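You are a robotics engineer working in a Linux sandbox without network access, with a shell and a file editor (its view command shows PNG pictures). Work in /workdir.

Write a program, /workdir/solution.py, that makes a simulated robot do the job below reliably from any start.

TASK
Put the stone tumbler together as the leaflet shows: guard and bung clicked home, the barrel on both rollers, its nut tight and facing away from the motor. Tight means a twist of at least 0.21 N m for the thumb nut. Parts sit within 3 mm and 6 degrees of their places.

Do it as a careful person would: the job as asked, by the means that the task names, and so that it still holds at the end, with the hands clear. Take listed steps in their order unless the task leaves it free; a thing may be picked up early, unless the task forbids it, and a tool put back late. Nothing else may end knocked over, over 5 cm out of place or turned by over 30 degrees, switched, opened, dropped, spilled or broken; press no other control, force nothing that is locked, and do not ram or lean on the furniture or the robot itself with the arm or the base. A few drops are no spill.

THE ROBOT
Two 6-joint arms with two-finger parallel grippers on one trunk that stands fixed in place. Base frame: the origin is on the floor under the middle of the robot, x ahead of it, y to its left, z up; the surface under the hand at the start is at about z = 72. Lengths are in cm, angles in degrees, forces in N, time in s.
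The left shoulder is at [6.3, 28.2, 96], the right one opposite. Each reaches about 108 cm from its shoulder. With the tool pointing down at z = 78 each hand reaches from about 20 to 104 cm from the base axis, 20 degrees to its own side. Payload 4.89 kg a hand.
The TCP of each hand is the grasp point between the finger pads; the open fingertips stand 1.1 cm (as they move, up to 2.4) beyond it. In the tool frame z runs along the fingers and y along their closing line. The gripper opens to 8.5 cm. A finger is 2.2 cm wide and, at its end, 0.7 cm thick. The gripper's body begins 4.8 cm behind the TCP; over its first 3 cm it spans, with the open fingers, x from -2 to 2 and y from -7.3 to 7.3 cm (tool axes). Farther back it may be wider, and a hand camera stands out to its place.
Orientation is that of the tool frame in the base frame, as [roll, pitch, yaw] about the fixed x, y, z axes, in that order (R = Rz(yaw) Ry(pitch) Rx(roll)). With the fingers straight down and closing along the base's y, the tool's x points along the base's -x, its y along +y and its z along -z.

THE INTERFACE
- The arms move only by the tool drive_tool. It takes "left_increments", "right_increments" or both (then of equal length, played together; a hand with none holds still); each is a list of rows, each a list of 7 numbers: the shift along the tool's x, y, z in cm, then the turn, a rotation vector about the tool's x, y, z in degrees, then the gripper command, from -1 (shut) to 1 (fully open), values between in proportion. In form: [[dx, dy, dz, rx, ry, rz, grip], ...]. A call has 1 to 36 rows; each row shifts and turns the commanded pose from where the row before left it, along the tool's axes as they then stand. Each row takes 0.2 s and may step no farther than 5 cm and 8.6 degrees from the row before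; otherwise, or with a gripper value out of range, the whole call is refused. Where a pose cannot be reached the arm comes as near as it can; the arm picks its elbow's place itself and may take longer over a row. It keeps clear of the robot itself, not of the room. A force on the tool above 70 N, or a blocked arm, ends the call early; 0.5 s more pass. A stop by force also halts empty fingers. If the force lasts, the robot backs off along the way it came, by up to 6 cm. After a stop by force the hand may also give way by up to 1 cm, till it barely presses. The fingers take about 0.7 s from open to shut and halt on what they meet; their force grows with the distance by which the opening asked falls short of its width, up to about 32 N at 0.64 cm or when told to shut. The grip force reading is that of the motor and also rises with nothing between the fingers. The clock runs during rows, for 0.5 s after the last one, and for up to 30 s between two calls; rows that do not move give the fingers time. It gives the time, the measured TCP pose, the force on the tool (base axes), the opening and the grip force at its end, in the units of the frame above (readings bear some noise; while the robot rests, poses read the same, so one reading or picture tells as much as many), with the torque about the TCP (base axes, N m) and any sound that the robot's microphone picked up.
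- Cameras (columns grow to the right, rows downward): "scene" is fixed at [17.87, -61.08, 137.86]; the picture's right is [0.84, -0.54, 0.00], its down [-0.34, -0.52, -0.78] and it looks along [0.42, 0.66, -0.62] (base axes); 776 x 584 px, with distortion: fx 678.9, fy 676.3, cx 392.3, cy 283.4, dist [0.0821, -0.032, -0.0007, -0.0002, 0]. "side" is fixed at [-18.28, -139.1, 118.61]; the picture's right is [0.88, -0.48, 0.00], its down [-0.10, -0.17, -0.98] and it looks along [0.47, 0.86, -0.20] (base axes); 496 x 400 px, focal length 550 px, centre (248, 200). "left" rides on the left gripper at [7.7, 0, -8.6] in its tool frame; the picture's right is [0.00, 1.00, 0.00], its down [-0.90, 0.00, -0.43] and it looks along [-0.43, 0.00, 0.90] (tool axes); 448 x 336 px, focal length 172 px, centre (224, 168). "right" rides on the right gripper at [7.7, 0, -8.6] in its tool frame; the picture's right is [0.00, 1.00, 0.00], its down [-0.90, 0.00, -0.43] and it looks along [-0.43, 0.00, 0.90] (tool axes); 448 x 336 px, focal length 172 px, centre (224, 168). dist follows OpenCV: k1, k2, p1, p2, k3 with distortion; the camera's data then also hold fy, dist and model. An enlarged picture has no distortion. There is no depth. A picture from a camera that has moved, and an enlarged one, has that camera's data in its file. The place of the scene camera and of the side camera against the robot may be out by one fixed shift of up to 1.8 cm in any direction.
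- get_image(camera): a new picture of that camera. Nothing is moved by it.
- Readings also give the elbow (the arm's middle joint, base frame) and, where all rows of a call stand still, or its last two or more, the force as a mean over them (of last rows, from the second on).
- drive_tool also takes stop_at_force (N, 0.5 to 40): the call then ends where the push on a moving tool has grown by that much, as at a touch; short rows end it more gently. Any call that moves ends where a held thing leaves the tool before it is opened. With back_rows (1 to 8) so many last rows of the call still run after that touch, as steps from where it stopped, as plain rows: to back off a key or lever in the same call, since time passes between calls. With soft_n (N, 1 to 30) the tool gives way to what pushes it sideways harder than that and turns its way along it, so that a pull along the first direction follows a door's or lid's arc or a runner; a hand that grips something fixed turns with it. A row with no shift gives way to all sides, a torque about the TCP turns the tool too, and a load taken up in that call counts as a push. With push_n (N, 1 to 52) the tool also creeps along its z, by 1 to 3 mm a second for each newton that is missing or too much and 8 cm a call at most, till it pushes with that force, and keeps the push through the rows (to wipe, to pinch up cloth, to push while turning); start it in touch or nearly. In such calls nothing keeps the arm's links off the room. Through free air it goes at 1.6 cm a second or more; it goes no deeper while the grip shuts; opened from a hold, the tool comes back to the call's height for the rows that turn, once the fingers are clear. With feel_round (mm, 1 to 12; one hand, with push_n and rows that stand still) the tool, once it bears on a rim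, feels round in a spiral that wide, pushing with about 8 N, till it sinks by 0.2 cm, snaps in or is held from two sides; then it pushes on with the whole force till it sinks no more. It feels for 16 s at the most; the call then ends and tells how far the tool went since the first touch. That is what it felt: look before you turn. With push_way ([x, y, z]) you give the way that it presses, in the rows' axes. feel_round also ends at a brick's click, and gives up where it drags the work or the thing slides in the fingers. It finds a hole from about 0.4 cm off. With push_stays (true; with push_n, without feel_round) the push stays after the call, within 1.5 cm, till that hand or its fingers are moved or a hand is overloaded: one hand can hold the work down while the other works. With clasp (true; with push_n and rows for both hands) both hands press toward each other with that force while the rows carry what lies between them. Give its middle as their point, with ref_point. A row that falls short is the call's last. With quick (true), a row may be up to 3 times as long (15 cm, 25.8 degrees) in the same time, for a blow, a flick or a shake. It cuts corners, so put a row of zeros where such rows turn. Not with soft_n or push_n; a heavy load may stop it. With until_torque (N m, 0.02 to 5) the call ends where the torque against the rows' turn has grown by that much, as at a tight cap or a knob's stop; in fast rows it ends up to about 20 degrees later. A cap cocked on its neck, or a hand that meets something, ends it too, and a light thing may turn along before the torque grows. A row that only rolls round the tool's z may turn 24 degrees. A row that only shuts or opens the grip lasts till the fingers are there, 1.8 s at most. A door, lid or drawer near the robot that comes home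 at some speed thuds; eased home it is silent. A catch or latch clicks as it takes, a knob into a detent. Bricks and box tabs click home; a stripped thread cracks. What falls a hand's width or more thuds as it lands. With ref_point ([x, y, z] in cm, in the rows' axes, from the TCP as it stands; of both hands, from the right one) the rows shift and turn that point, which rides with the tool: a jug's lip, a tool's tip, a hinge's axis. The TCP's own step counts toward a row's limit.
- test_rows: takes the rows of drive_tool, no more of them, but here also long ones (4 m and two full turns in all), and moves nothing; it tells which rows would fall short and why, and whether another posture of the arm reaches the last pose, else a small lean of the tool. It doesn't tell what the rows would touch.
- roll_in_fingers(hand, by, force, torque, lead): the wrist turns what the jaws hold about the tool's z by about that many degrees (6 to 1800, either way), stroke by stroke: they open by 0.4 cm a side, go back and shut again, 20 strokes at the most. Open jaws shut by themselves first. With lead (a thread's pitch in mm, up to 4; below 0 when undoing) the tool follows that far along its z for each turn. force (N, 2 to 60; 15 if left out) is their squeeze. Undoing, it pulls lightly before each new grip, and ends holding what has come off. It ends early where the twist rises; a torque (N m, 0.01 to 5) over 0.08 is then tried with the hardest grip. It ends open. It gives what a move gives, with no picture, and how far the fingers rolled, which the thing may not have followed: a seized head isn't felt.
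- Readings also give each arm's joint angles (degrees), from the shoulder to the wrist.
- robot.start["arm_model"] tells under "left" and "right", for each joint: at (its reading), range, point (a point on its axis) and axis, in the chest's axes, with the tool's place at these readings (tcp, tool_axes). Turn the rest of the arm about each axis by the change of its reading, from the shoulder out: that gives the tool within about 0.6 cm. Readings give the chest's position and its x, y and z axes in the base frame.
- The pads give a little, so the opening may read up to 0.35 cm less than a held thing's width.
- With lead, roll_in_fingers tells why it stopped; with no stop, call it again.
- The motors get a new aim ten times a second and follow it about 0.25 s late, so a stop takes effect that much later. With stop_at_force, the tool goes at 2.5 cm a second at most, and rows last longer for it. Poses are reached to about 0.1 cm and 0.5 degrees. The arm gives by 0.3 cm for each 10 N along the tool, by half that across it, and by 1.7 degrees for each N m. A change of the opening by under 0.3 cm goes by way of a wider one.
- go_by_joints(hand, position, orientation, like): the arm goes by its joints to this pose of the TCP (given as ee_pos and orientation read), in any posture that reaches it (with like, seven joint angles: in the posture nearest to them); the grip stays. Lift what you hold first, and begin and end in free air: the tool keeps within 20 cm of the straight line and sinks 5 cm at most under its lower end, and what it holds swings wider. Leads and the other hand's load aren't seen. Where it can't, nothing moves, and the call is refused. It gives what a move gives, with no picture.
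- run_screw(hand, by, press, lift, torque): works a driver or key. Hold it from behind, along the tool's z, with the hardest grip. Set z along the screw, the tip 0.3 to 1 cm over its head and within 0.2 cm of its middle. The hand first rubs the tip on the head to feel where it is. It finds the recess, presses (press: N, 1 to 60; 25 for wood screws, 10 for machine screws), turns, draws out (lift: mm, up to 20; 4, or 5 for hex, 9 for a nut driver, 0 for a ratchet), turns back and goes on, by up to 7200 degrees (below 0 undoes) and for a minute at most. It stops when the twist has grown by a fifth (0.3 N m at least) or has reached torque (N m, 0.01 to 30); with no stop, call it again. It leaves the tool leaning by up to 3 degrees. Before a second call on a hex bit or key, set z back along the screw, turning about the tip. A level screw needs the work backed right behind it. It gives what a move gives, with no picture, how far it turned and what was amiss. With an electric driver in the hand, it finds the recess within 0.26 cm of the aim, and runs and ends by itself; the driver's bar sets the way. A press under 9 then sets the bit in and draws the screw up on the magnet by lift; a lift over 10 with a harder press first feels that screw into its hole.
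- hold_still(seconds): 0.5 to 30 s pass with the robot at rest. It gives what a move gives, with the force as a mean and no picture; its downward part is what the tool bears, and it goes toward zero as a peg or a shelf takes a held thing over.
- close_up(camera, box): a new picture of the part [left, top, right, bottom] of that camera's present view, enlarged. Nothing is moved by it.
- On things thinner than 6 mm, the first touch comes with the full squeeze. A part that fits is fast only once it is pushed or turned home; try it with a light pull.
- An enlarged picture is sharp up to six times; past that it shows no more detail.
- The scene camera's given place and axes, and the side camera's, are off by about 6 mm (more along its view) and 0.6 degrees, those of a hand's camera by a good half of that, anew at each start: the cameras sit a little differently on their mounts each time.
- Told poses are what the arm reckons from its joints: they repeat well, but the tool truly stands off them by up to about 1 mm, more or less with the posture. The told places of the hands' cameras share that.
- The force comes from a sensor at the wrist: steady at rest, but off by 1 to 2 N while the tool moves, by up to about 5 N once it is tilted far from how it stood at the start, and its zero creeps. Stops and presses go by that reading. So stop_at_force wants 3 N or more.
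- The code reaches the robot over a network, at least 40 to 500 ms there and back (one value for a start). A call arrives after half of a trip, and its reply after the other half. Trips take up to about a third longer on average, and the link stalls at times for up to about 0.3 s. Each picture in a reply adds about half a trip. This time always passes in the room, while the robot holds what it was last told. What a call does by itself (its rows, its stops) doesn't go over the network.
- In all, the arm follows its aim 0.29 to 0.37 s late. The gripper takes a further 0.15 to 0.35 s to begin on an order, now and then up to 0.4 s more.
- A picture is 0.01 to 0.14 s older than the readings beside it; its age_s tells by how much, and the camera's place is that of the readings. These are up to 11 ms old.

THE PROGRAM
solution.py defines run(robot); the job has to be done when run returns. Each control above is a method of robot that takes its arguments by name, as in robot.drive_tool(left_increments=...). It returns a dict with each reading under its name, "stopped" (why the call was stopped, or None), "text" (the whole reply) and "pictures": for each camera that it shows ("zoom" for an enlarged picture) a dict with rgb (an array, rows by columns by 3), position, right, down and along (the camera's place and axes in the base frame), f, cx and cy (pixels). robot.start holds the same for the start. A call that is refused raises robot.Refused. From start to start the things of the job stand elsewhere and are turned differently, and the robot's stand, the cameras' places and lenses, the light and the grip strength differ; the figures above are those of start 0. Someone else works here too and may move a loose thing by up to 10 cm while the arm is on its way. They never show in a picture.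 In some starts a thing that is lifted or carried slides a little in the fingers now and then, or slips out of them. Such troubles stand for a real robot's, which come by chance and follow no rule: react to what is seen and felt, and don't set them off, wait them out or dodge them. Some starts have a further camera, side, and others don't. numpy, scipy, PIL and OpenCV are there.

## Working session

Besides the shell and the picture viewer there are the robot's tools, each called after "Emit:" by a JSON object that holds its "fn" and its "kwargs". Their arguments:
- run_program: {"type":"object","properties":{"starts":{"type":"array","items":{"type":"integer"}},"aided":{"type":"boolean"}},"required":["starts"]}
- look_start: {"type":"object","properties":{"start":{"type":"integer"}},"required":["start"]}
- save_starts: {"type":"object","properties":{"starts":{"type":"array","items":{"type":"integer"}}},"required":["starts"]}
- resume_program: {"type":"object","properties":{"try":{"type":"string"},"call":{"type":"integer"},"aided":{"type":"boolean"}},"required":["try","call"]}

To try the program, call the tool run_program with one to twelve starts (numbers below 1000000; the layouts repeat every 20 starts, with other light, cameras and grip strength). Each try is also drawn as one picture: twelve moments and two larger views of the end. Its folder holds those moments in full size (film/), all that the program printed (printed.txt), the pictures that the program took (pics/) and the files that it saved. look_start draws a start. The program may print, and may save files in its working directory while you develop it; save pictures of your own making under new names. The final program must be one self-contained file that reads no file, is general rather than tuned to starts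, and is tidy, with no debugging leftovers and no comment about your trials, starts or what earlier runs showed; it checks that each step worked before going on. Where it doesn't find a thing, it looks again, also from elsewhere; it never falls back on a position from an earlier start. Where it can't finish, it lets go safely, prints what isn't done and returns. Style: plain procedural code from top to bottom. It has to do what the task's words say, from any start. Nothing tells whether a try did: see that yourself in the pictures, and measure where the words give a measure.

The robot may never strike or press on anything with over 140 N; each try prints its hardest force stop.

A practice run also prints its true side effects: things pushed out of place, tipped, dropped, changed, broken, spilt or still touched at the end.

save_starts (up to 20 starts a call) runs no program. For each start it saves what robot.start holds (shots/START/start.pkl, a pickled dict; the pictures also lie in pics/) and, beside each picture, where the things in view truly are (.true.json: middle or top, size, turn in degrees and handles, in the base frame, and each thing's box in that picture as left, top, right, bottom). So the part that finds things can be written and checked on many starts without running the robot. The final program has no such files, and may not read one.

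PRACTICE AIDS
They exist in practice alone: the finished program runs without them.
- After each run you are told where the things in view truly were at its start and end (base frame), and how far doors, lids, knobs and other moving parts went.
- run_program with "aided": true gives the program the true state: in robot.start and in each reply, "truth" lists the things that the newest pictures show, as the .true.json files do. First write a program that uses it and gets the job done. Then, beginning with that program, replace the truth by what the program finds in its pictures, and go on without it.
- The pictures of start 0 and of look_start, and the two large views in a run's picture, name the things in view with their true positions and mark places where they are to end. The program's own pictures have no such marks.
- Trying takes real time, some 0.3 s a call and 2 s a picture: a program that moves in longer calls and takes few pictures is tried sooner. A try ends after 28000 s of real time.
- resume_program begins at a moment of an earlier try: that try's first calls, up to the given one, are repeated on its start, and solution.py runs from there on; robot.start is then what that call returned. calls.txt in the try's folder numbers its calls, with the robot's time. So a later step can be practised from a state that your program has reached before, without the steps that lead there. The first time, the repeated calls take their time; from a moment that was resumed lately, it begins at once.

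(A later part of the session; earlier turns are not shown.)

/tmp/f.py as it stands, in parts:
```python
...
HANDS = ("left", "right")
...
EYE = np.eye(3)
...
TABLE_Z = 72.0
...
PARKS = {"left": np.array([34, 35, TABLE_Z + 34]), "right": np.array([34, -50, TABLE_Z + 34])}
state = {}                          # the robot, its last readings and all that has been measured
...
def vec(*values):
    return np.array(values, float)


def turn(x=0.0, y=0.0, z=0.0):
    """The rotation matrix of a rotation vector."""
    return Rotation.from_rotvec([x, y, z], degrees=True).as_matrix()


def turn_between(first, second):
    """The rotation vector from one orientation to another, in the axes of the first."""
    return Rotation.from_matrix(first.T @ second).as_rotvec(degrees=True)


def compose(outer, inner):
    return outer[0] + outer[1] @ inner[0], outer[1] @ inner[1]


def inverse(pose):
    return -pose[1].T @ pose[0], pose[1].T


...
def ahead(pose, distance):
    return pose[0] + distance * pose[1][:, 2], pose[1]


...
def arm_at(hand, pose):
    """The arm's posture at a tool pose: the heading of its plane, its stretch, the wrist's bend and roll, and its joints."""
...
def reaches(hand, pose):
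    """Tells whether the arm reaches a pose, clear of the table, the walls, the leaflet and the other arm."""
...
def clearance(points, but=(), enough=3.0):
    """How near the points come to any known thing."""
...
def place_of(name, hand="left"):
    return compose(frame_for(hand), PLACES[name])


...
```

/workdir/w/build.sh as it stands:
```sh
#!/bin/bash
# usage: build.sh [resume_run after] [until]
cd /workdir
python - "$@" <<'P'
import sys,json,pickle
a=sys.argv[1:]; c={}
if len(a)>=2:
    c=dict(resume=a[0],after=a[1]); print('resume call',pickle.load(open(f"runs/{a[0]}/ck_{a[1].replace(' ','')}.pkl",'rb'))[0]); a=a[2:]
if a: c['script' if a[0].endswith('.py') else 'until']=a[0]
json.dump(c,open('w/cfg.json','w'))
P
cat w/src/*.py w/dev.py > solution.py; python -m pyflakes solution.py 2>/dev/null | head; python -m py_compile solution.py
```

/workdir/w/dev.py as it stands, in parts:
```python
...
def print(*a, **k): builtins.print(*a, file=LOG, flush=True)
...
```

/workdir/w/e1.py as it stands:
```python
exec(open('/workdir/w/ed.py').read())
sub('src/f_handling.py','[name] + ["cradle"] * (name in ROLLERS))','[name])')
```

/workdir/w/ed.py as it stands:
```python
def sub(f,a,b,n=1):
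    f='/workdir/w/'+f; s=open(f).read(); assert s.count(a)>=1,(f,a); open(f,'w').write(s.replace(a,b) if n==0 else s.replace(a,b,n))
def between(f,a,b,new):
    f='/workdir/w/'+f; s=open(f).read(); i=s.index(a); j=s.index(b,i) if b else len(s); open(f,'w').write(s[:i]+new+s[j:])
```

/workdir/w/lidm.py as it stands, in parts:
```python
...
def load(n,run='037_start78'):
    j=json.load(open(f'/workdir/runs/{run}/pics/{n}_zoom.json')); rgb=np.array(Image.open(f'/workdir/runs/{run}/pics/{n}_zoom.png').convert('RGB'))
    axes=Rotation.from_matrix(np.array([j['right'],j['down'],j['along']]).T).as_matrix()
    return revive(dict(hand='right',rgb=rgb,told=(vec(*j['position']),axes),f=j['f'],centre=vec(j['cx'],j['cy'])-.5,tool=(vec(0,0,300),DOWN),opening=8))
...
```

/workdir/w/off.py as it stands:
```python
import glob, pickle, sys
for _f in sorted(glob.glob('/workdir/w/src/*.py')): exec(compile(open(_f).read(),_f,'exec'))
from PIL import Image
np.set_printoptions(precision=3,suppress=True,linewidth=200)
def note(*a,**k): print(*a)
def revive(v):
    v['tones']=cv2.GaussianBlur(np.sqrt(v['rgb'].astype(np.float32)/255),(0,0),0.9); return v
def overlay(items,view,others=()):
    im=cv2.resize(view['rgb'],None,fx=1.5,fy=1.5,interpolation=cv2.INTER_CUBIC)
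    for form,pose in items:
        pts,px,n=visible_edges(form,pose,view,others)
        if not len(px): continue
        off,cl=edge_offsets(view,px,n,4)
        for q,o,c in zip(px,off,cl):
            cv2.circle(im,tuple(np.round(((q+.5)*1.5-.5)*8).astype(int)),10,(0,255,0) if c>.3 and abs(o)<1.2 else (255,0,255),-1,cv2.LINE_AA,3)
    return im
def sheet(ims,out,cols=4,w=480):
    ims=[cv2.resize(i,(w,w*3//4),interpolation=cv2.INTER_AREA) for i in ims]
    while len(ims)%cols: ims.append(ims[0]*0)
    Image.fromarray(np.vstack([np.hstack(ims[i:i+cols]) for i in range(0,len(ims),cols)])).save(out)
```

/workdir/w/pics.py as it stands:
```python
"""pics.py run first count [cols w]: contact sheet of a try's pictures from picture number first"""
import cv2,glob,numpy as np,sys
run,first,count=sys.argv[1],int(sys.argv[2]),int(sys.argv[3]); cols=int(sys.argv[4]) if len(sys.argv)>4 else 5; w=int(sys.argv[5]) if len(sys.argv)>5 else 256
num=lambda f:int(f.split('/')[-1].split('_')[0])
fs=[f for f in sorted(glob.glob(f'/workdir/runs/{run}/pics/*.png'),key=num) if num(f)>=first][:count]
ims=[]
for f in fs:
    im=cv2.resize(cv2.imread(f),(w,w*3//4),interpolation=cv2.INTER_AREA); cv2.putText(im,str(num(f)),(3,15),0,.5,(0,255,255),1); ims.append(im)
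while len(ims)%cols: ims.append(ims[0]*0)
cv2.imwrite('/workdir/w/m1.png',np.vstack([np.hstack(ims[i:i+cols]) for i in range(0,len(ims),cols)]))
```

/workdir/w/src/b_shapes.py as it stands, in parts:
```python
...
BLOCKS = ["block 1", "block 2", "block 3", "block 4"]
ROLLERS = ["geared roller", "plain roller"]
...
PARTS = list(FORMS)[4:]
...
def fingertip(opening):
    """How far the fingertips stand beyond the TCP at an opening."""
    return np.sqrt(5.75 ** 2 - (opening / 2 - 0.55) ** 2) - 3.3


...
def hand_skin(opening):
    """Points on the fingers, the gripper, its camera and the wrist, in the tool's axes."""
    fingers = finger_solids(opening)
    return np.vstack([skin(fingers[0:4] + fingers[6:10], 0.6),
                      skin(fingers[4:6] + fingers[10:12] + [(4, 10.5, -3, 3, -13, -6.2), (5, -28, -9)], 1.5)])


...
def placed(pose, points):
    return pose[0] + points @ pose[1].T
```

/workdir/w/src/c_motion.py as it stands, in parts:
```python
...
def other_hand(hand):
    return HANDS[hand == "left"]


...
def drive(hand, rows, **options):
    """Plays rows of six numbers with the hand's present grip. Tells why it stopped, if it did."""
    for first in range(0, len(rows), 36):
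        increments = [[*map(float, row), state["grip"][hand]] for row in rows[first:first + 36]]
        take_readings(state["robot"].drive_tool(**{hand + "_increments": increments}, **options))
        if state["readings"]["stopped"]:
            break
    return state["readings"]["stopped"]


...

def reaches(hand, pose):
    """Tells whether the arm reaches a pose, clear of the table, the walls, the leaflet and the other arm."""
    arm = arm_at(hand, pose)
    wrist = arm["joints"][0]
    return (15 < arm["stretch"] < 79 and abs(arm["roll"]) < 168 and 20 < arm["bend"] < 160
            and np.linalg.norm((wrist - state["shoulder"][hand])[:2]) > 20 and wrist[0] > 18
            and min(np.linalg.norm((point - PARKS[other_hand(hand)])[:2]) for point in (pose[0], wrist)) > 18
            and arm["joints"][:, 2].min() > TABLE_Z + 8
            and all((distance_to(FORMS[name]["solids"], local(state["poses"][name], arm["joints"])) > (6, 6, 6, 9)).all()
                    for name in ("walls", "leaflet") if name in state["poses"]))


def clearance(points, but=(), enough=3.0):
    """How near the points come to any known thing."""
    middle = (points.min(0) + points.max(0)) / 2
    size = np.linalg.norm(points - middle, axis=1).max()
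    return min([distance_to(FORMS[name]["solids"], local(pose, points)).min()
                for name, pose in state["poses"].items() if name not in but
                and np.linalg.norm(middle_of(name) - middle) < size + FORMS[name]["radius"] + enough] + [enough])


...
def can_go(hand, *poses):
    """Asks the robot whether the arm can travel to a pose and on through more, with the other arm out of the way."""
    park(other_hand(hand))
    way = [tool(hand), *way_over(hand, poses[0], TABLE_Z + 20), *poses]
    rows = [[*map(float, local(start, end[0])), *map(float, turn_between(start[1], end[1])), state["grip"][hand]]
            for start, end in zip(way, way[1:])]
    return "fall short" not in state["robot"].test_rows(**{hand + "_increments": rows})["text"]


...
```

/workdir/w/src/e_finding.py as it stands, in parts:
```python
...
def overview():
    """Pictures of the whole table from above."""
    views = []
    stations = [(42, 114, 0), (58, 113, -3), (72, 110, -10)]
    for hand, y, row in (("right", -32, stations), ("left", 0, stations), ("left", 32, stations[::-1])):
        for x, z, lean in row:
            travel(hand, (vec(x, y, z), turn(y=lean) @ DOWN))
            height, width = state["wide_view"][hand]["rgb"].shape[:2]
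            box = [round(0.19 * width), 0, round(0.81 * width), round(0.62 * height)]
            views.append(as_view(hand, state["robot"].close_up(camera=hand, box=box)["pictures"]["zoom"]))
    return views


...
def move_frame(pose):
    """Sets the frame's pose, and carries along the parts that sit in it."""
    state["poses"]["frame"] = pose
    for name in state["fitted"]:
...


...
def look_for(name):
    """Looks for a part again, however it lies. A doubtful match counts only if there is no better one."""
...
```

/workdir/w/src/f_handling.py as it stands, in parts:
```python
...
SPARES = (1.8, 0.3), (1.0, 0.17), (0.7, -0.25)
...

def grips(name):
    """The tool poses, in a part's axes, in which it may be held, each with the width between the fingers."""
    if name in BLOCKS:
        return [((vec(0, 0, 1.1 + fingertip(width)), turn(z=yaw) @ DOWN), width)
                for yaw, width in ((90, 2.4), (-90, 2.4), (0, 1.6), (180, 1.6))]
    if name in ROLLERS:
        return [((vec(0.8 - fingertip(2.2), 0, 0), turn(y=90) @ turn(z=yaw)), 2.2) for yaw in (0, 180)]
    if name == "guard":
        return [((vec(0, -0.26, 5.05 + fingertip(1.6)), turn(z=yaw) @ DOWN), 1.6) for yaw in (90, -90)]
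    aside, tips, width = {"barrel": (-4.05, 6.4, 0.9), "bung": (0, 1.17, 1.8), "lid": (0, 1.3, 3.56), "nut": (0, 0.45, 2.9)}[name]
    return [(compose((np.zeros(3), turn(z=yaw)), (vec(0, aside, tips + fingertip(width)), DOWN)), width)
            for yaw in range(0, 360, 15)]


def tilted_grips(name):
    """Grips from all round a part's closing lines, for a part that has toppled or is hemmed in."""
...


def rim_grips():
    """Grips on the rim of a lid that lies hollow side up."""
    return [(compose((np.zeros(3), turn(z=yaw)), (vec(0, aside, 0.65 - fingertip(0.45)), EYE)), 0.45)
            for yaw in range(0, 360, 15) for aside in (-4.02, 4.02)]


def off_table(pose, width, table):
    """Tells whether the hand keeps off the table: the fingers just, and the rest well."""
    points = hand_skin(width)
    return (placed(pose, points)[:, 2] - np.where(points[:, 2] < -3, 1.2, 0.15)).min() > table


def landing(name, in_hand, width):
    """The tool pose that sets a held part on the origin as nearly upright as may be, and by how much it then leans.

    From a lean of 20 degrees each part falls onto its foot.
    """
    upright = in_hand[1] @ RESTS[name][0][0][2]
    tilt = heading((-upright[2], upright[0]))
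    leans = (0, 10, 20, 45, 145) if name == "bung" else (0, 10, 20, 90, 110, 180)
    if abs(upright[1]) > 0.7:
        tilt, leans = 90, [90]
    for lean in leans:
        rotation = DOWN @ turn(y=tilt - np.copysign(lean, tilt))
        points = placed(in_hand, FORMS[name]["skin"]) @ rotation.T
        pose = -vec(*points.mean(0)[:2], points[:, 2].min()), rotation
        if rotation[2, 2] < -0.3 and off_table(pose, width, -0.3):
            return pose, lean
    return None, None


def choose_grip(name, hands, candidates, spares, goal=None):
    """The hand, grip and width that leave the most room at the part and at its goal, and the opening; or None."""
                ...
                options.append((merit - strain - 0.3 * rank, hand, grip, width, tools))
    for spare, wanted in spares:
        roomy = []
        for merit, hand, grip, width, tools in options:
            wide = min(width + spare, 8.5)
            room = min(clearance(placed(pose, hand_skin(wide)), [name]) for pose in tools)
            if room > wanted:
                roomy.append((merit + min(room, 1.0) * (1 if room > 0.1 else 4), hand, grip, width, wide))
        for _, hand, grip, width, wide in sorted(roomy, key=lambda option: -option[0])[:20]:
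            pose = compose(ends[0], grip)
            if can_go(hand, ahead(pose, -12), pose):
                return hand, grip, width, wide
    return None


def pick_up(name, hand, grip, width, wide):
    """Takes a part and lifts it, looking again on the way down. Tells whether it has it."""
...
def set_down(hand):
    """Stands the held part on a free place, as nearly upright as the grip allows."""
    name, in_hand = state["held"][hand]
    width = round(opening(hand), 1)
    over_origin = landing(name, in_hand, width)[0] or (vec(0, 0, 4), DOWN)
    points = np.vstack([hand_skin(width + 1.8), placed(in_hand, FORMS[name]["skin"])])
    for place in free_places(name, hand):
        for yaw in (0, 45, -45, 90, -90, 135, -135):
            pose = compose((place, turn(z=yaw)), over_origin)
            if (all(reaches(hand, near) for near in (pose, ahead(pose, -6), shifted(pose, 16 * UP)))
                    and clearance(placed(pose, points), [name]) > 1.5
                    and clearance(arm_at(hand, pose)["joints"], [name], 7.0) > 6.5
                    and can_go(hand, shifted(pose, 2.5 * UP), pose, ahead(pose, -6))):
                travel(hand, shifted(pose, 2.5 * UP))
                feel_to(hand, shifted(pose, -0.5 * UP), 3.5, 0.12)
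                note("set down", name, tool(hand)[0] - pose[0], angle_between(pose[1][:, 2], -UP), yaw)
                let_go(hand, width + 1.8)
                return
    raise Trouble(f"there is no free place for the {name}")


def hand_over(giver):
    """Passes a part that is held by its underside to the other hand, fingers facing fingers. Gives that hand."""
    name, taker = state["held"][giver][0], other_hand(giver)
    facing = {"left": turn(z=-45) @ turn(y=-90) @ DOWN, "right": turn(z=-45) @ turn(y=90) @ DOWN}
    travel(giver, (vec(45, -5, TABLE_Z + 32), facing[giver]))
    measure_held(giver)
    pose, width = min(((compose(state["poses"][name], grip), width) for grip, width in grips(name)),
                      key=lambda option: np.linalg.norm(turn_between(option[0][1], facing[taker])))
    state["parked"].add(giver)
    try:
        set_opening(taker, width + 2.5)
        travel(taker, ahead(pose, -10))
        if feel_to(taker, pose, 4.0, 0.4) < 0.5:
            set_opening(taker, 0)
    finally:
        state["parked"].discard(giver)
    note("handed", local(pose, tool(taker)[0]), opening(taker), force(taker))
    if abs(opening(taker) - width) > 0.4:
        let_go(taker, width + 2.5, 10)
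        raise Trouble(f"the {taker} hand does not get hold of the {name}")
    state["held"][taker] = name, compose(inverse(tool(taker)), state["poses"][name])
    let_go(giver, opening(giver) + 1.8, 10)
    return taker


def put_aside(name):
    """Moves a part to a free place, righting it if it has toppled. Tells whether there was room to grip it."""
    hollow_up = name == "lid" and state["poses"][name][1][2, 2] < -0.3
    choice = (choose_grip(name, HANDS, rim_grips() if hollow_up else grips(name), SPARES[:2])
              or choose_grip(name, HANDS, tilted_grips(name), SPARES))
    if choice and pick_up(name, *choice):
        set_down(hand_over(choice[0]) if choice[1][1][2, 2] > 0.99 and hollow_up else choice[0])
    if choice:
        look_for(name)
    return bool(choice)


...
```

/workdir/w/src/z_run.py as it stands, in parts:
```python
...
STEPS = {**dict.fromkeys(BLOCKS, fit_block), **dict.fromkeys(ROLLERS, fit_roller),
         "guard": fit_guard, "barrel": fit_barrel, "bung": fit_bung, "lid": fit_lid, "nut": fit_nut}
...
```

View /workdir/w/m1.png

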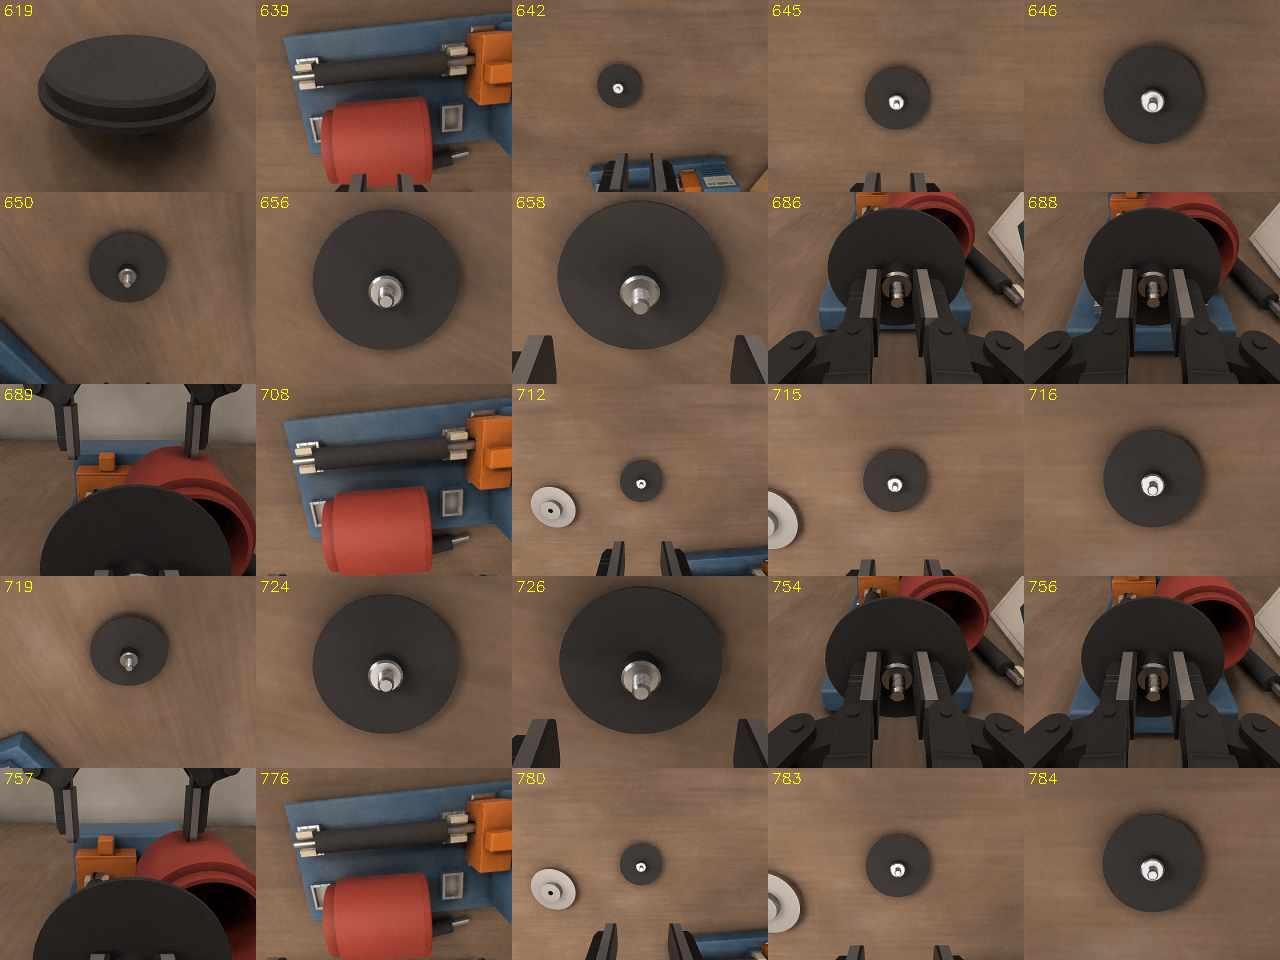

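```bash
cd /workdir; cat > w/t1.py <<'P'
exec(open('/workdir/w/off.py').read())
import json
count, saved = pickle.load(open('/workdir/runs/038_start78/ck_survey.pkl','rb')); state.update(saved)
R=turn(z=5); state['poses']={}; state['fitted']=list(STEPS)[:8]; move_frame((vec(60.8,-3.0,72)+4.25*R[:,1],R))
for n in (598,617,619):
    j=json.load(open(f'/workdir/runs/040_start97/pics/{n}_zoom.json'))
    axes=Rotation.from_matrix(np.array([j['right'],j['down'],j['along']]).T).as_matrix()
    t=compose((vec(*j['position']),axes),inverse(state['mount']['right']))
    print(n,t[0],t[1][:,2])
    g=ahead(t,12 if n!=619 else 5)
    for h in HANDS:
        for p in (t,g):
            a=arm_at(h,p); print('  ',h,reaches(h,p),a['joints'].round(0).tolist(),[round(clearance(q[None],(),20),1) for q in a['joints']], round(clearance(placed(p,hand_skin(8.5))),1))
P
python w/t1.py; ls runs/040_start97/film
```

```text
598 [ 53.003 -13.736  81.67 ] [-0.837 -0.002 -0.547]
   left False [[73.0, -14.0, 95.0], [68.0, -11.0, 103.0], [75.0, 1.0, 103.0], [41.0, 21.0, 106.0]] [np.float64(14.9), np.float64(17.8), 20, 20] -1.0
   left True [[63.0, -14.0, 88.0], [58.0, -10.0, 96.0], [66.0, 1.0, 96.0], [37.0, 20.0, 115.0]] [np.float64(6.4), np.float64(10.4), np.float64(10.5), 20] 0.6
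   right True [[73.0, -14.0, 95.0], [68.0, -15.0, 103.0], [71.0, -28.0, 103.0], [38.0, -35.0, 123.0]] [np.float64(14.9), np.float64(19.5), 20, 20] -1.0
   right True [[63.0, -14.0, 88.0], [58.0, -15.0, 97.0], [61.0, -28.0, 97.0], [36.0, -35.0, 126.0]] [np.float64(6.4), np.float64(13.1), 20, 20] 0.6
617 [44.818  6.067 81.696] [-0.493 -0.667 -0.559]
   left True [[57.0, 22.0, 95.0], [49.0, 23.0, 101.0], [50.0, 36.0, 101.0], [27.0, 39.0, 133.0]] [np.float64(15.5), 20, 20, 20] 1.8
   left True [[51.0, 14.0, 89.0], [42.0, 17.0, 93.0], [46.0, 30.0, 93.0], [32.0, 34.0, 129.0]] [np.float64(7.4), np.float64(16.0), 20, 20] 1.7
   right True [[57.0, 22.0, 95.0], [53.0, 18.0, 103.0], [62.0, 8.0, 103.0], [34.0, -17.0, 115.0]] [np.float64(15.5), 20, np.float64(18.1), 20] 1.8
   right True [[51.0, 14.0, 89.0], [47.0, 10.0, 97.0], [55.0, 0.0, 97.0], [32.0, -20.0, 121.0]] [np.float64(7.4), np.float64(16.8), np.float64(11.1), 20] 1.7
619 [41.381  1.392 77.907] [-0.493 -0.667 -0.559]
   left True [[53.0, 18.0, 91.0], [45.0, 19.0, 97.0], [48.0, 33.0, 97.0], [30.0, 37.0, 131.0]] [np.float64(10.3), np.float64(17.8), 20, 20] 1.7
   left True [[51.0, 14.0, 89.0], [42.0, 17.0, 93.0], [46.0, 30.0, 93.0], [31.0, 34.0, 129.0]] [np.float64(7.5), np.float64(16.1), 20, 20] 1.8
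   right True [[53.0, 18.0, 91.0], [49.0, 14.0, 100.0], [58.0, 4.0, 100.0], [33.0, -19.0, 120.0]] [np.float64(10.3), np.float64(18.6), np.float64(13.4), 20] 1.7
   right True [[51.0, 14.0, 89.0], [47.0, 10.0, 97.0], [55.0, 0.0, 97.0], [32.0, -20.0, 121.0]] [np.float64(7.5), np.float64(16.9), np.float64(11.2), 20] 1.8
00_0s.png
01_56s.png
02_117s.png
03_204s.png
04_320s.png
05_500s.png
06_689s.png
07_899s.png
08_1118s.png
09_1382s.png
10_1703s.png
11_2015s.png
```

```bash
cd /workdir; python w/pics.py 040_start86 585 20; cp w/m1.png w/m2.png; ls runs/040_start87/pics | grep png | sed 's/_zoom.png//' | tr '\n' ' ' | cut -c150-480;  python w/pics.py 040_start87 325 20
```

```text
 089 094 099 102 108 111 115 120 123 126 131 134 140 142 157 159 160 175 181 183 197 199 200 215 220 222 237 239 240 256 262 264 278 280 281 295 300 302 316 318 319 335 338 341 348 351 354 355 358 364 366 379 381 382 400 404 407 413 416 419 420 423 429 431 444 446 447 462 468 470 483 485 486 499 504 506 520 522 523 540 553 559 56
```

View /workdir/w/m2.png

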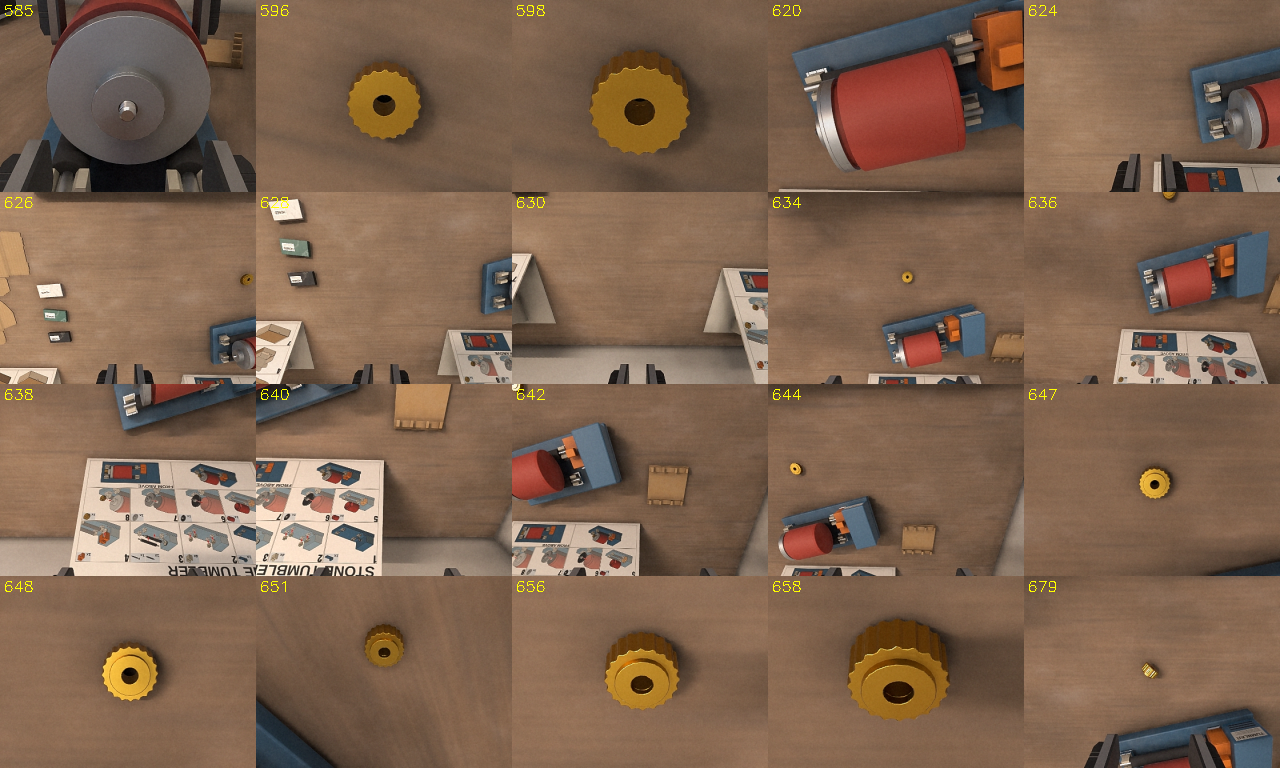

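View /workdir/w/m1.png

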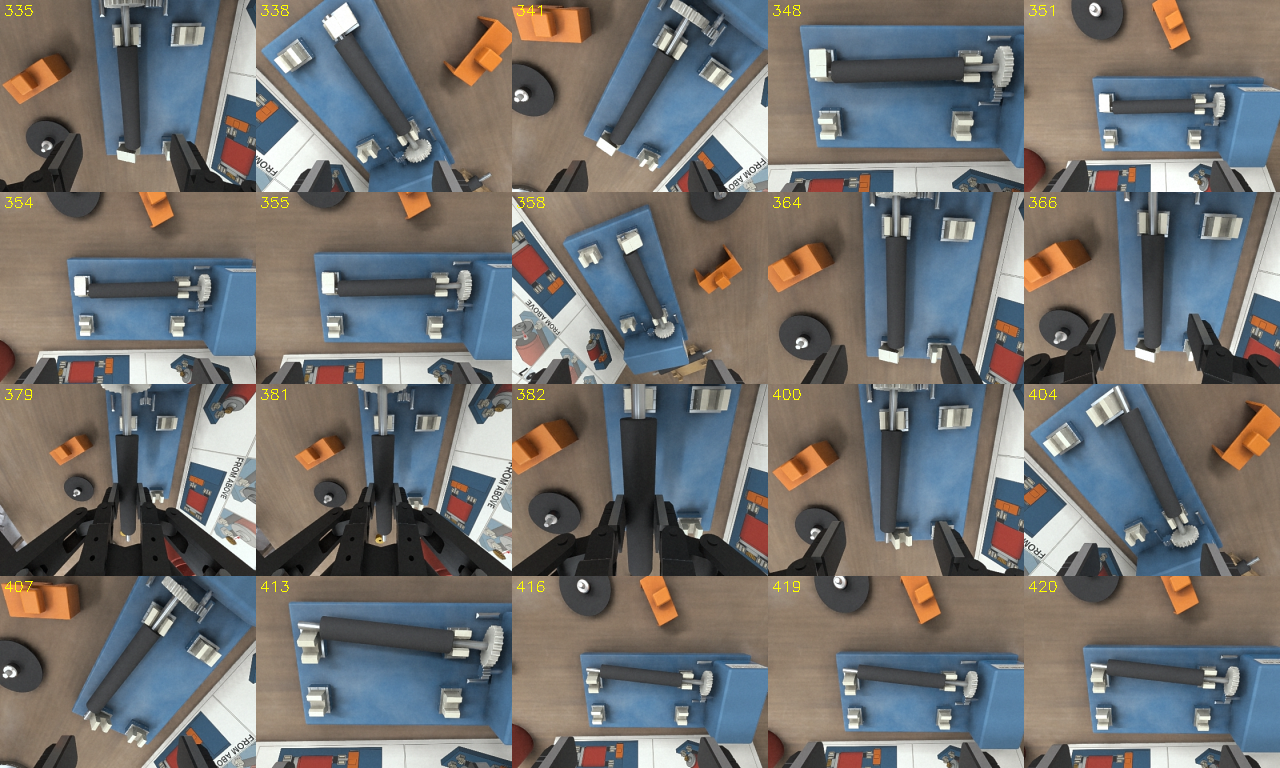

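```bash
cd /workdir; python w/pics.py 040_start86 679 8 4 320; cp w/m1.png w/m2.png;  python w/pics.py 040_start87 295 8 4 320; python - <<'P'
import cv2,numpy as np
cv2.imwrite('/workdir/w/m1.png',np.vstack([cv2.imread('/workdir/w/m2.png'),cv2.imread('/workdir/w/m1.png')]))
P
sed -n 296,322p runs/040_start87/calls.txt | sed 's/drive_tool/d/;s/close_up/P/;s/test_rows/t/;s/ s / /' | tr '\n' ';'
```

```text
296 567.9 t;297 574.4 d;298 574.6 P;299 576.3 d;300 577.6 d;301 582.5 d;302 582.7 t;303 587.4 d;304 587.6 P;305 588.3 t;306 590.8 d;307 591.0 P;308 591.4 t;309 593.2 d;310 593.4 P;311 593.7 P;312 594.0 t;313 598.1 d;314 598.4 P;315 605.0 t;316 606.7 d;317 607.9 d;318 615.0 d;319 615.2 P;320 617.6 d;321 617.8 P;322 619.5 d;
```

View /workdir/w/m1.png

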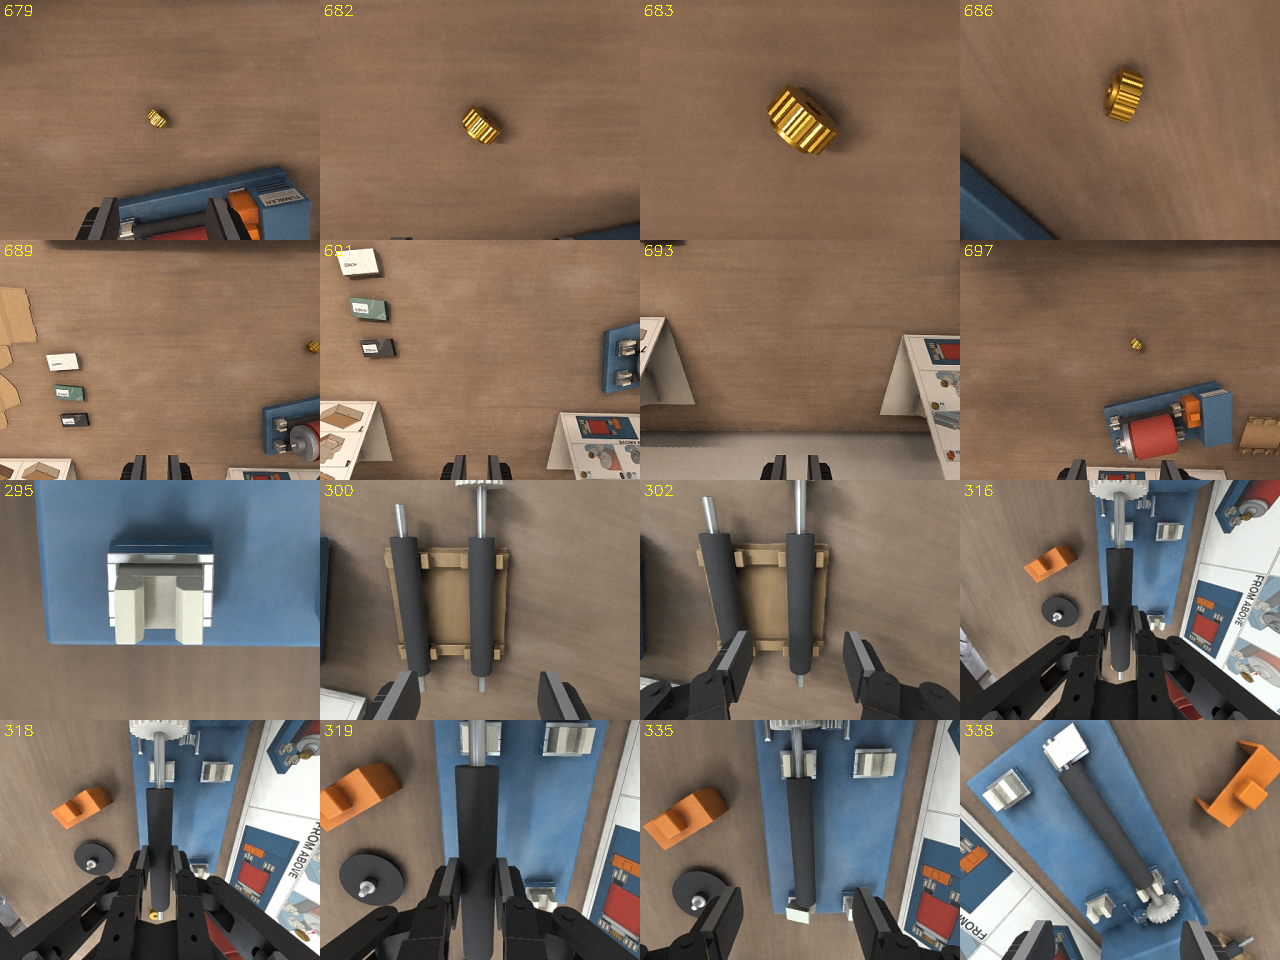

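```bash
cd /workdir/w; python - <<'P'
exec(open('ed.py').read())
between('src/c_motion.py','def reaches(','def clearance(','''def reaches(hand, pose):
    """Tells whether the arm reaches a pose, with its joints clear of the table, the things on it and the other arm."""
    arm = arm_at(hand, pose)
    wrist, held = arm["joints"][0], [name for name, _ in state["held"].values()]
    return (15 < arm["stretch"] < 79 and abs(arm["roll"]) < 168 and 20 < arm["bend"] < 160
            and np.linalg.norm((wrist - state["shoulder"][hand])[:2]) > 20 and wrist[0] > 18
            and min(np.linalg.norm((point - PARKS[other_hand(hand)])[:2]) for point in (pose[0], wrist)) > 18
            and arm["joints"][:, 2].min() > TABLE_Z + 8
            and clearance(arm["joints"][:3], held, 7.0) > 6 and clearance(arm["joints"][3:], held, 10.0) > 9)


''')
between('src/f_handling.py','def rim_grips','def off_table','''def underside_grips(name):
    """Grips along the axis of a round part that lies on its back."""
    aside, tips, width = UNDERSIDES[name]
    return [(compose((np.zeros(3), turn(z=yaw)), (vec(0, side, tips - fingertip(width)), EYE)), width)
            for yaw in range(0, 360, 15) for side in {-aside, aside}]


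''')
sub('src/f_handling.py','''

def grips(name):''','''# Where a part is pinched from its underside: off its axis by so much, with the fingertips so far in, and the width.
UNDERSIDES = {"bung": (0, 1.6, 7.76), "lid": (4.02, 0.65, 0.45), "nut": (0, 1.15, 2.9)}


def grips(name):''')
sub('src/f_handling.py','''def landing(name''','''def way_in_is_free(name, pose, width):
    """Tells whether the hand, opened to a width, keeps clear of other things as it comes along its fingers to a part."""
    return all(clearance(placed(ahead(pose, -back), hand_skin(width)), [name]) > 0.4 for back in (5, 8.5, 12))


def landing(name''')
sub('src/f_handling.py','''        for _, hand, grip, width, wide in sorted(roomy, key=lambda option: -option[0])[:20]:
            pose = compose(ends[0], grip)
            if can_go(hand, ahead(pose, -12), pose):''','''        for _, hand, grip, width, wide in sorted(roomy, key=lambda option: -option[0])[:40]:
            pose = compose(ends[0], grip)
            if way_in_is_free(name, pose, max(wide, 6.0)) and can_go(hand, ahead(pose, -12), pose):''')
sub('src/f_handling.py','''                    and clearance(placed(pose, points), [name]) > 1.5
                    and clearance(arm_at(hand, pose)["joints"], [name], 7.0) > 6.5
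''','''                    and clearance(placed(pose, points), [name]) > 1.5 and way_in_is_free(name, pose, width + 1.8)
''')
sub('src/f_handling.py','''"""Passes a part that is held by its underside to the other hand, fingers facing fingers. Gives that hand."""''','''"""Passes a part that is held by its underside to the other hand, whose fingers cross the giver's. Gives that hand."""''')
sub('src/f_handling.py','vec(45, -5, TABLE_Z + 32)','vec(45, -22, TABLE_Z + 27)')
sub('src/f_handling.py','turn_between(option[0][1], facing[taker])','turn_between(option[0][1], facing[taker] @ turn(z=90))')
between('src/f_handling.py','    hollow_up = name','    if choice:\n        look_for(name)\n    return bool','''    on_back = name in UNDERSIDES and state["poses"][name][1][2, 2] < -0.3
    from_below = on_back and choose_grip(name, HANDS, underside_grips(name), SPARES)
    choice = (from_below or choose_grip(name, HANDS, grips(name), SPARES[:2])
              or choose_grip(name, HANDS, tilted_grips(name), SPARES))
    if choice and pick_up(name, *choice):
        set_down(hand_over(choice[0]) if from_below else choice[0])
''')
P
cat > gripall.py <<'P'
"""offline: does every part still get a grip in every saved survey?"""
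exec(open('/workdir/w/off.py').read())
import time
def note(*a,**k): pass
can_go=lambda *a: True
seen=set()
for f in sorted(glob.glob('/workdir/runs/0[23]*/ck_survey.pkl'),reverse=True):
    lay=int(f.split('start')[1].split('/')[0])%20
    if lay in seen: continue
    count,saved=pickle.load(open(f,'rb'))
    if 'leaflet' not in saved['poses'] or 'table' not in saved or any(n not in saved['poses'] for n in PARTS): continue
    seen.add(lay); state.clear(); state.update(saved); state.update(fitted=[],missed=[]); out=[]; t=time.time()
    for name in STEPS:
        top=name in BLOCKS+ROLLERS+['guard']
        c=choose_grip(name,HANDS if top else ['right'],grips(name),SPARES[:2],place_of(name) if top else None)
        out.append((c[0][0]+f'{c[3]-c[2]:.0f}') if c else 'NONE:'+name)
        state['fitted'].append(name); state['poses'][name]=place_of(name)
    print(lay,f.split('/')[3],' '.join(out),f'{time.time()-t:.1f}s')
P
python gripall.py; cd ..; w/build.sh "geared roller"
```

```text
18 038_start78 l2 l2 l2 l2 l2 l2 l2 r2 r2 r2 r2 0.5s
16 038_start76 l1 l2 l2 l2 l2 l2 l2 r2 r2 r2 r2 0.6s
17 036_start77 l2 l2 l2 l2 l2 l2 l2 r2 r2 r2 r2 0.6s
15 036_start75 l1 l2 l2 l1 l2 l2 l2 r2 r2 r2 r2 0.6s
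14 036_start74 l2 l2 l2 l2 l2 l2 l2 r2 r2 r2 r2 0.6s
13 031_start73 l2 l2 l2 l1 l2 l2 l2 r2 r2 r2 r2 0.7s
12 031_start72 r2 l2 l2 l2 l2 l2 l2 r2 r2 r2 r2 0.6s
11 031_start71 l2 l2 l1 l2 l2 l2 l2 r2 r2 r2 r2 0.7s
10 031_start70 l2 l1 l2 l2 l2 NONE:plain roller l2 r2 r2 r2 r2 0.7sTraceback (most recent call last):
  File "/workdir/w/gripall.py", line 15, in <module>
    c=choose_grip(name,HANDS if top else ['right'],grips(name),SPARES[:2],place_of(name) if top else None)
  File "/workdir/w/src/f_handling.py", line 90, in choose_grip
    if all(reaches(hand, pose) and reaches(hand, ahead(pose, -12)) for pose in tools):
       ~~~^^^^^^^^^^^^^^^^^^^^^^^^^^^^^^^^^^^^^^^^^^^^^^^^^^^^^^^^^^^^^^^^^^^^^^^^^^^
  File "/workdir/w/src/f_handling.py", line 90, in <genexpr>
    if all(reaches(hand, pose) and reaches(hand, ahead(pose, -12)) for pose in tools):
           ~~~~~~~^^^^^^^^^^^^
  File "/workdir/w/src/c_motion.py", line 127, in reaches
    arm = arm_at(hand, pose)
  File "/workdir/w/src/c_motion.py", line 111, in arm_at
    shoulder, wrist, offset = state["shoulder"][hand], pose[0] - 24.2 * z, 13.4 if hand == "right" else -13.4
                              ~~~~~^^^^^^^^^^^^
KeyError: 'shoulder'
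```

Emit:
{"fn": "run_program", "kwargs": {"starts": [86,87,97], "aided": true}}

```text
start 86: the program ran to its end; ended at 591 s after 338 calls; force stops 0; side effects: none; picture: runs/041_start86/film.png
truly, at the start (base frame, cm): bearing block middle [41.9, -1.0, 73.4], turned -80.0 degrees; bearing block middle [43.8, -7.9, 73.4], turned 145.0 degrees; bearing block middle [66.5, 3.3, 73.4], turned 114.0 degrees; bearing block middle [35.8, 6.3, 73.4], turned -18.0 degrees; geared roller middle [57.4, 42.8, 74.5], turned -92.0 degrees; plain roller middle [58.3, 36.3, 74.5], turned -92.0 degrees; tumbler barrel middle [54.6, -11.0, 77.0], turned 153.0 degrees; barrel lid middle [48.7, -25.5, 73.2], turned -143.0 degrees; gear guard middle [43.7, 24.8, 75.3], turned -48.0 degrees; rubber bung middle [30.5, -6.5, 73.7], turned 169.0 degrees; thumb nut middle [65.1, -13.5, 72.8], turned -61.0 degrees; roller cradle middle [58.4, 39.6, 73.2], turned -92.0 degrees; tumbler frame middle [56.5, 11.3, 76.7], turned -90.0 degrees; leaflet middle [79.6, 10.3, 85.3], turned -91.0 degrees
truly, at the end (base frame, cm): bearing block middle [59.7, 14.5, 77.0], turned -90.0 degrees; bearing block middle [53.3, -0.5, 76.9], turned 90.0 degrees; bearing block middle [53.3, 14.5, 76.9], turned 90.0 degrees; bearing block middle [59.7, -0.5, 77.0], turned -91.0 degrees; geared roller middle [53.3, 8.2, 77.6], turned 180.0 degrees; plain roller middle [58.3, 36.3, 74.5], turned -92.0 degrees; tumbler barrel middle [54.6, -11.0, 77.0], turned 153.0 degrees; barrel lid middle [48.7, -25.5, 73.2], turned -143.0 degrees; gear guard middle [43.7, 24.8, 75.3], turned -48.0 degrees; rubber bung middle [30.5, -6.5, 73.7], turned 169.0 degrees; thumb nut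 middle [65.1, -13.5, 72.8], turned -61.0 degrees; tumbler frame middle [56.5, 11.2, 76.7], turned -90.0 degrees; leaflet middle [79.6, 10.3, 85.3], turned -91.0 degrees; marble sample middle [39.0, -55.0, 72.8], turned -86.0 degrees; marble sample middle [46.5, -55.0, 72.8], turned -95.0 degrees; sample mailer left inner wall middle [29.5, -63.3, 72.1], turned to 0.0 degrees (shut 90.0, open 0.0)
truly, parts that move: sample mailer left inner wall turns from 90 (shut) to 0 (open) degrees: 0 at the start, 0 to 0 on the way, 0 at the end
NOT DONE 338 calls 397 s

start 87: the program ran to its end; ended at 538 s after 290 calls; force stops 0; side effects: none; picture: runs/041_start87/film.png
truly, at the start (base frame, cm): bearing block middle [66.7, -17.4, 73.4], turned -174.0 degrees; bearing block middle [39.9, 16.8, 73.4], turned -8.0 degrees; bearing block middle [58.4, -19.9, 73.4], turned 148.0 degrees; bearing block middle [35.5, 11.1, 73.4], turned -172.0 degrees; geared roller middle [55.2, 29.9, 74.5], turned -72.0 degrees; plain roller middle [58.3, 24.2, 74.5], turned -72.0 degrees; tumbler barrel middle [73.7, -31.3, 77.0], turned 75.0 degrees; barrel lid middle [49.6, -37.4, 73.2], turned 23.0 degrees; gear guard middle [46.7, -0.3, 75.3], turned 118.0 degrees; rubber bung middle [45.0, -11.4, 73.7], turned 126.0 degrees; thumb nut middle [56.8, -28.0, 72.8], turned -64.0 degrees; tumbler frame middle [61.5, 1.3, 76.7], turned -90.0 degrees; roller cradle middle [57.3, 27.3, 73.2], turned -72.0 degrees; leaflet middle [81.5, -0.1, 85.3], turned -89.0 degrees; marble sample middle [51.5, -65.0, 72.8], turned -95.0 degrees; marble sample middle [44.0, -65.0, 72.8], turned -86.0 degrees
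truly, at the end (base frame, cm): bearing block middle [64.7, 4.5, 77.0], turned 90.0 degrees; bearing block middle [64.8, -10.5, 77.0], turned -90.0 degrees; bearing block middle [58.3, 4.5, 76.9], turned 90.0 degrees; bearing block middle [58.4, -10.5, 76.9], turned 90.0 degrees; geared roller middle [58.3, -2.0, 77.6], turned -180.0 degrees; plain roller middle [58.3, 24.1, 74.5], turned -72.0 degrees; tumbler barrel middle [73.7, -31.3, 77.0], turned 75.0 degrees; barrel lid middle [49.6, -37.4, 73.2], turned 23.0 degrees; gear guard middle [46.7, -0.3, 75.3], turned 118.0 degrees; rubber bung middle [45.0, -11.4, 73.7], turned 126.0 degrees; thumb nut middle [56.8, -28.0, 72.8], turned -64.0 degrees; tumbler frame middle [61.5, 1.3, 76.7], turned -90.0 degrees; leaflet middle [81.5, -0.1, 85.3], turned -89.0 degrees; roller cradle middle [57.3, 27.2, 73.2], turned -72.0 degrees; marble sample middle [44.0, -65.0, 72.8], turned -86.0 degrees; marble sample middle [51.5, -65.0, 72.8], turned -95.0 degrees
truly, parts that move: sample mailer left inner wall turns from 90 (shut) to 0 (open) degrees: 0 at the start, 0 to 0 on the way, 0 at the end; sample mailer left wall top turns from 90 (shut) to 0 (open) degrees: 0 at the start, 0 to 0 on the way, 0 at the end
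NOT DONE 290 calls 350 s

start 97: the program ran to its end; ended at 526 s after 289 calls; force stops 0; side effects: none; picture: runs/041_start97/film.png
truly, at the start (base frame, cm): bearing block middle [40.0, -0.6, 73.4], turned 84.0 degrees; bearing block middle [36.5, 6.8, 73.4], turned -158.0 degrees; bearing block middle [46.9, 23.3, 73.4], turned 81.0 degrees; bearing block middle [49.4, -3.9, 73.4], turned -33.0 degrees; geared roller middle [60.3, 32.7, 74.5], turned -112.0 degrees; plain roller middle [59.0, 26.4, 74.5], turned -112.0 degrees; tumbler barrel middle [67.2, -20.5, 77.0], turned 99.0 degrees; barrel lid middle [43.1, -36.8, 73.2], turned 29.0 degrees; gear guard middle [49.5, 12.5, 75.3], turned 42.0 degrees; rubber bung middle [45.3, -17.7, 73.7], turned -20.0 degrees; thumb nut middle [64.5, -30.8, 72.8], turned -25.0 degrees; roller cradle middle [60.2, 29.4, 73.2], turned -112.0 degrees; leaflet middle [86.8, -10.2, 85.3], turned -87.0 degrees; tumbler frame middle [61.5, 1.3, 76.7], turned -90.0 degrees
truly, at the end (base frame, cm): bearing block middle [64.7, -10.5, 77.0], turned -91.0 degrees; bearing block middle [58.3, -10.5, 76.9], turned 90.0 degrees; bearing block middle [64.7, 4.5, 77.0], turned -90.0 degrees; bearing block middle [58.3, 4.5, 76.9], turned -90.0 degrees; geared roller middle [58.3, -2.0, 77.6], turned 180.0 degrees; plain roller middle [59.0, 26.4, 74.5], turned -112.0 degrees; tumbler barrel middle [67.2, -20.5, 77.0], turned 99.0 degrees; barrel lid middle [43.1, -36.8, 73.2], turned 29.0 degrees; gear guard middle [49.5, 12.5, 75.3], turned 42.0 degrees; rubber bung middle [45.3, -17.7, 73.7], turned -20.0 degrees; thumb nut middle [64.5, -30.8, 72.8], turned -25.0 degrees; tumbler frame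 middle [61.5, 1.2, 76.7], turned -90.0 degrees; leaflet middle [86.8, -10.2, 85.3], turned -87.0 degrees; roller cradle middle [60.2, 29.4, 73.2], turned -112.0 degrees; marble sample middle [44.0, -65.0, 72.8], turned -86.0 degrees; marble sample middle [51.5, -65.0, 72.8], turned -95.0 degrees
NOT DONE 289 calls 343 s
```

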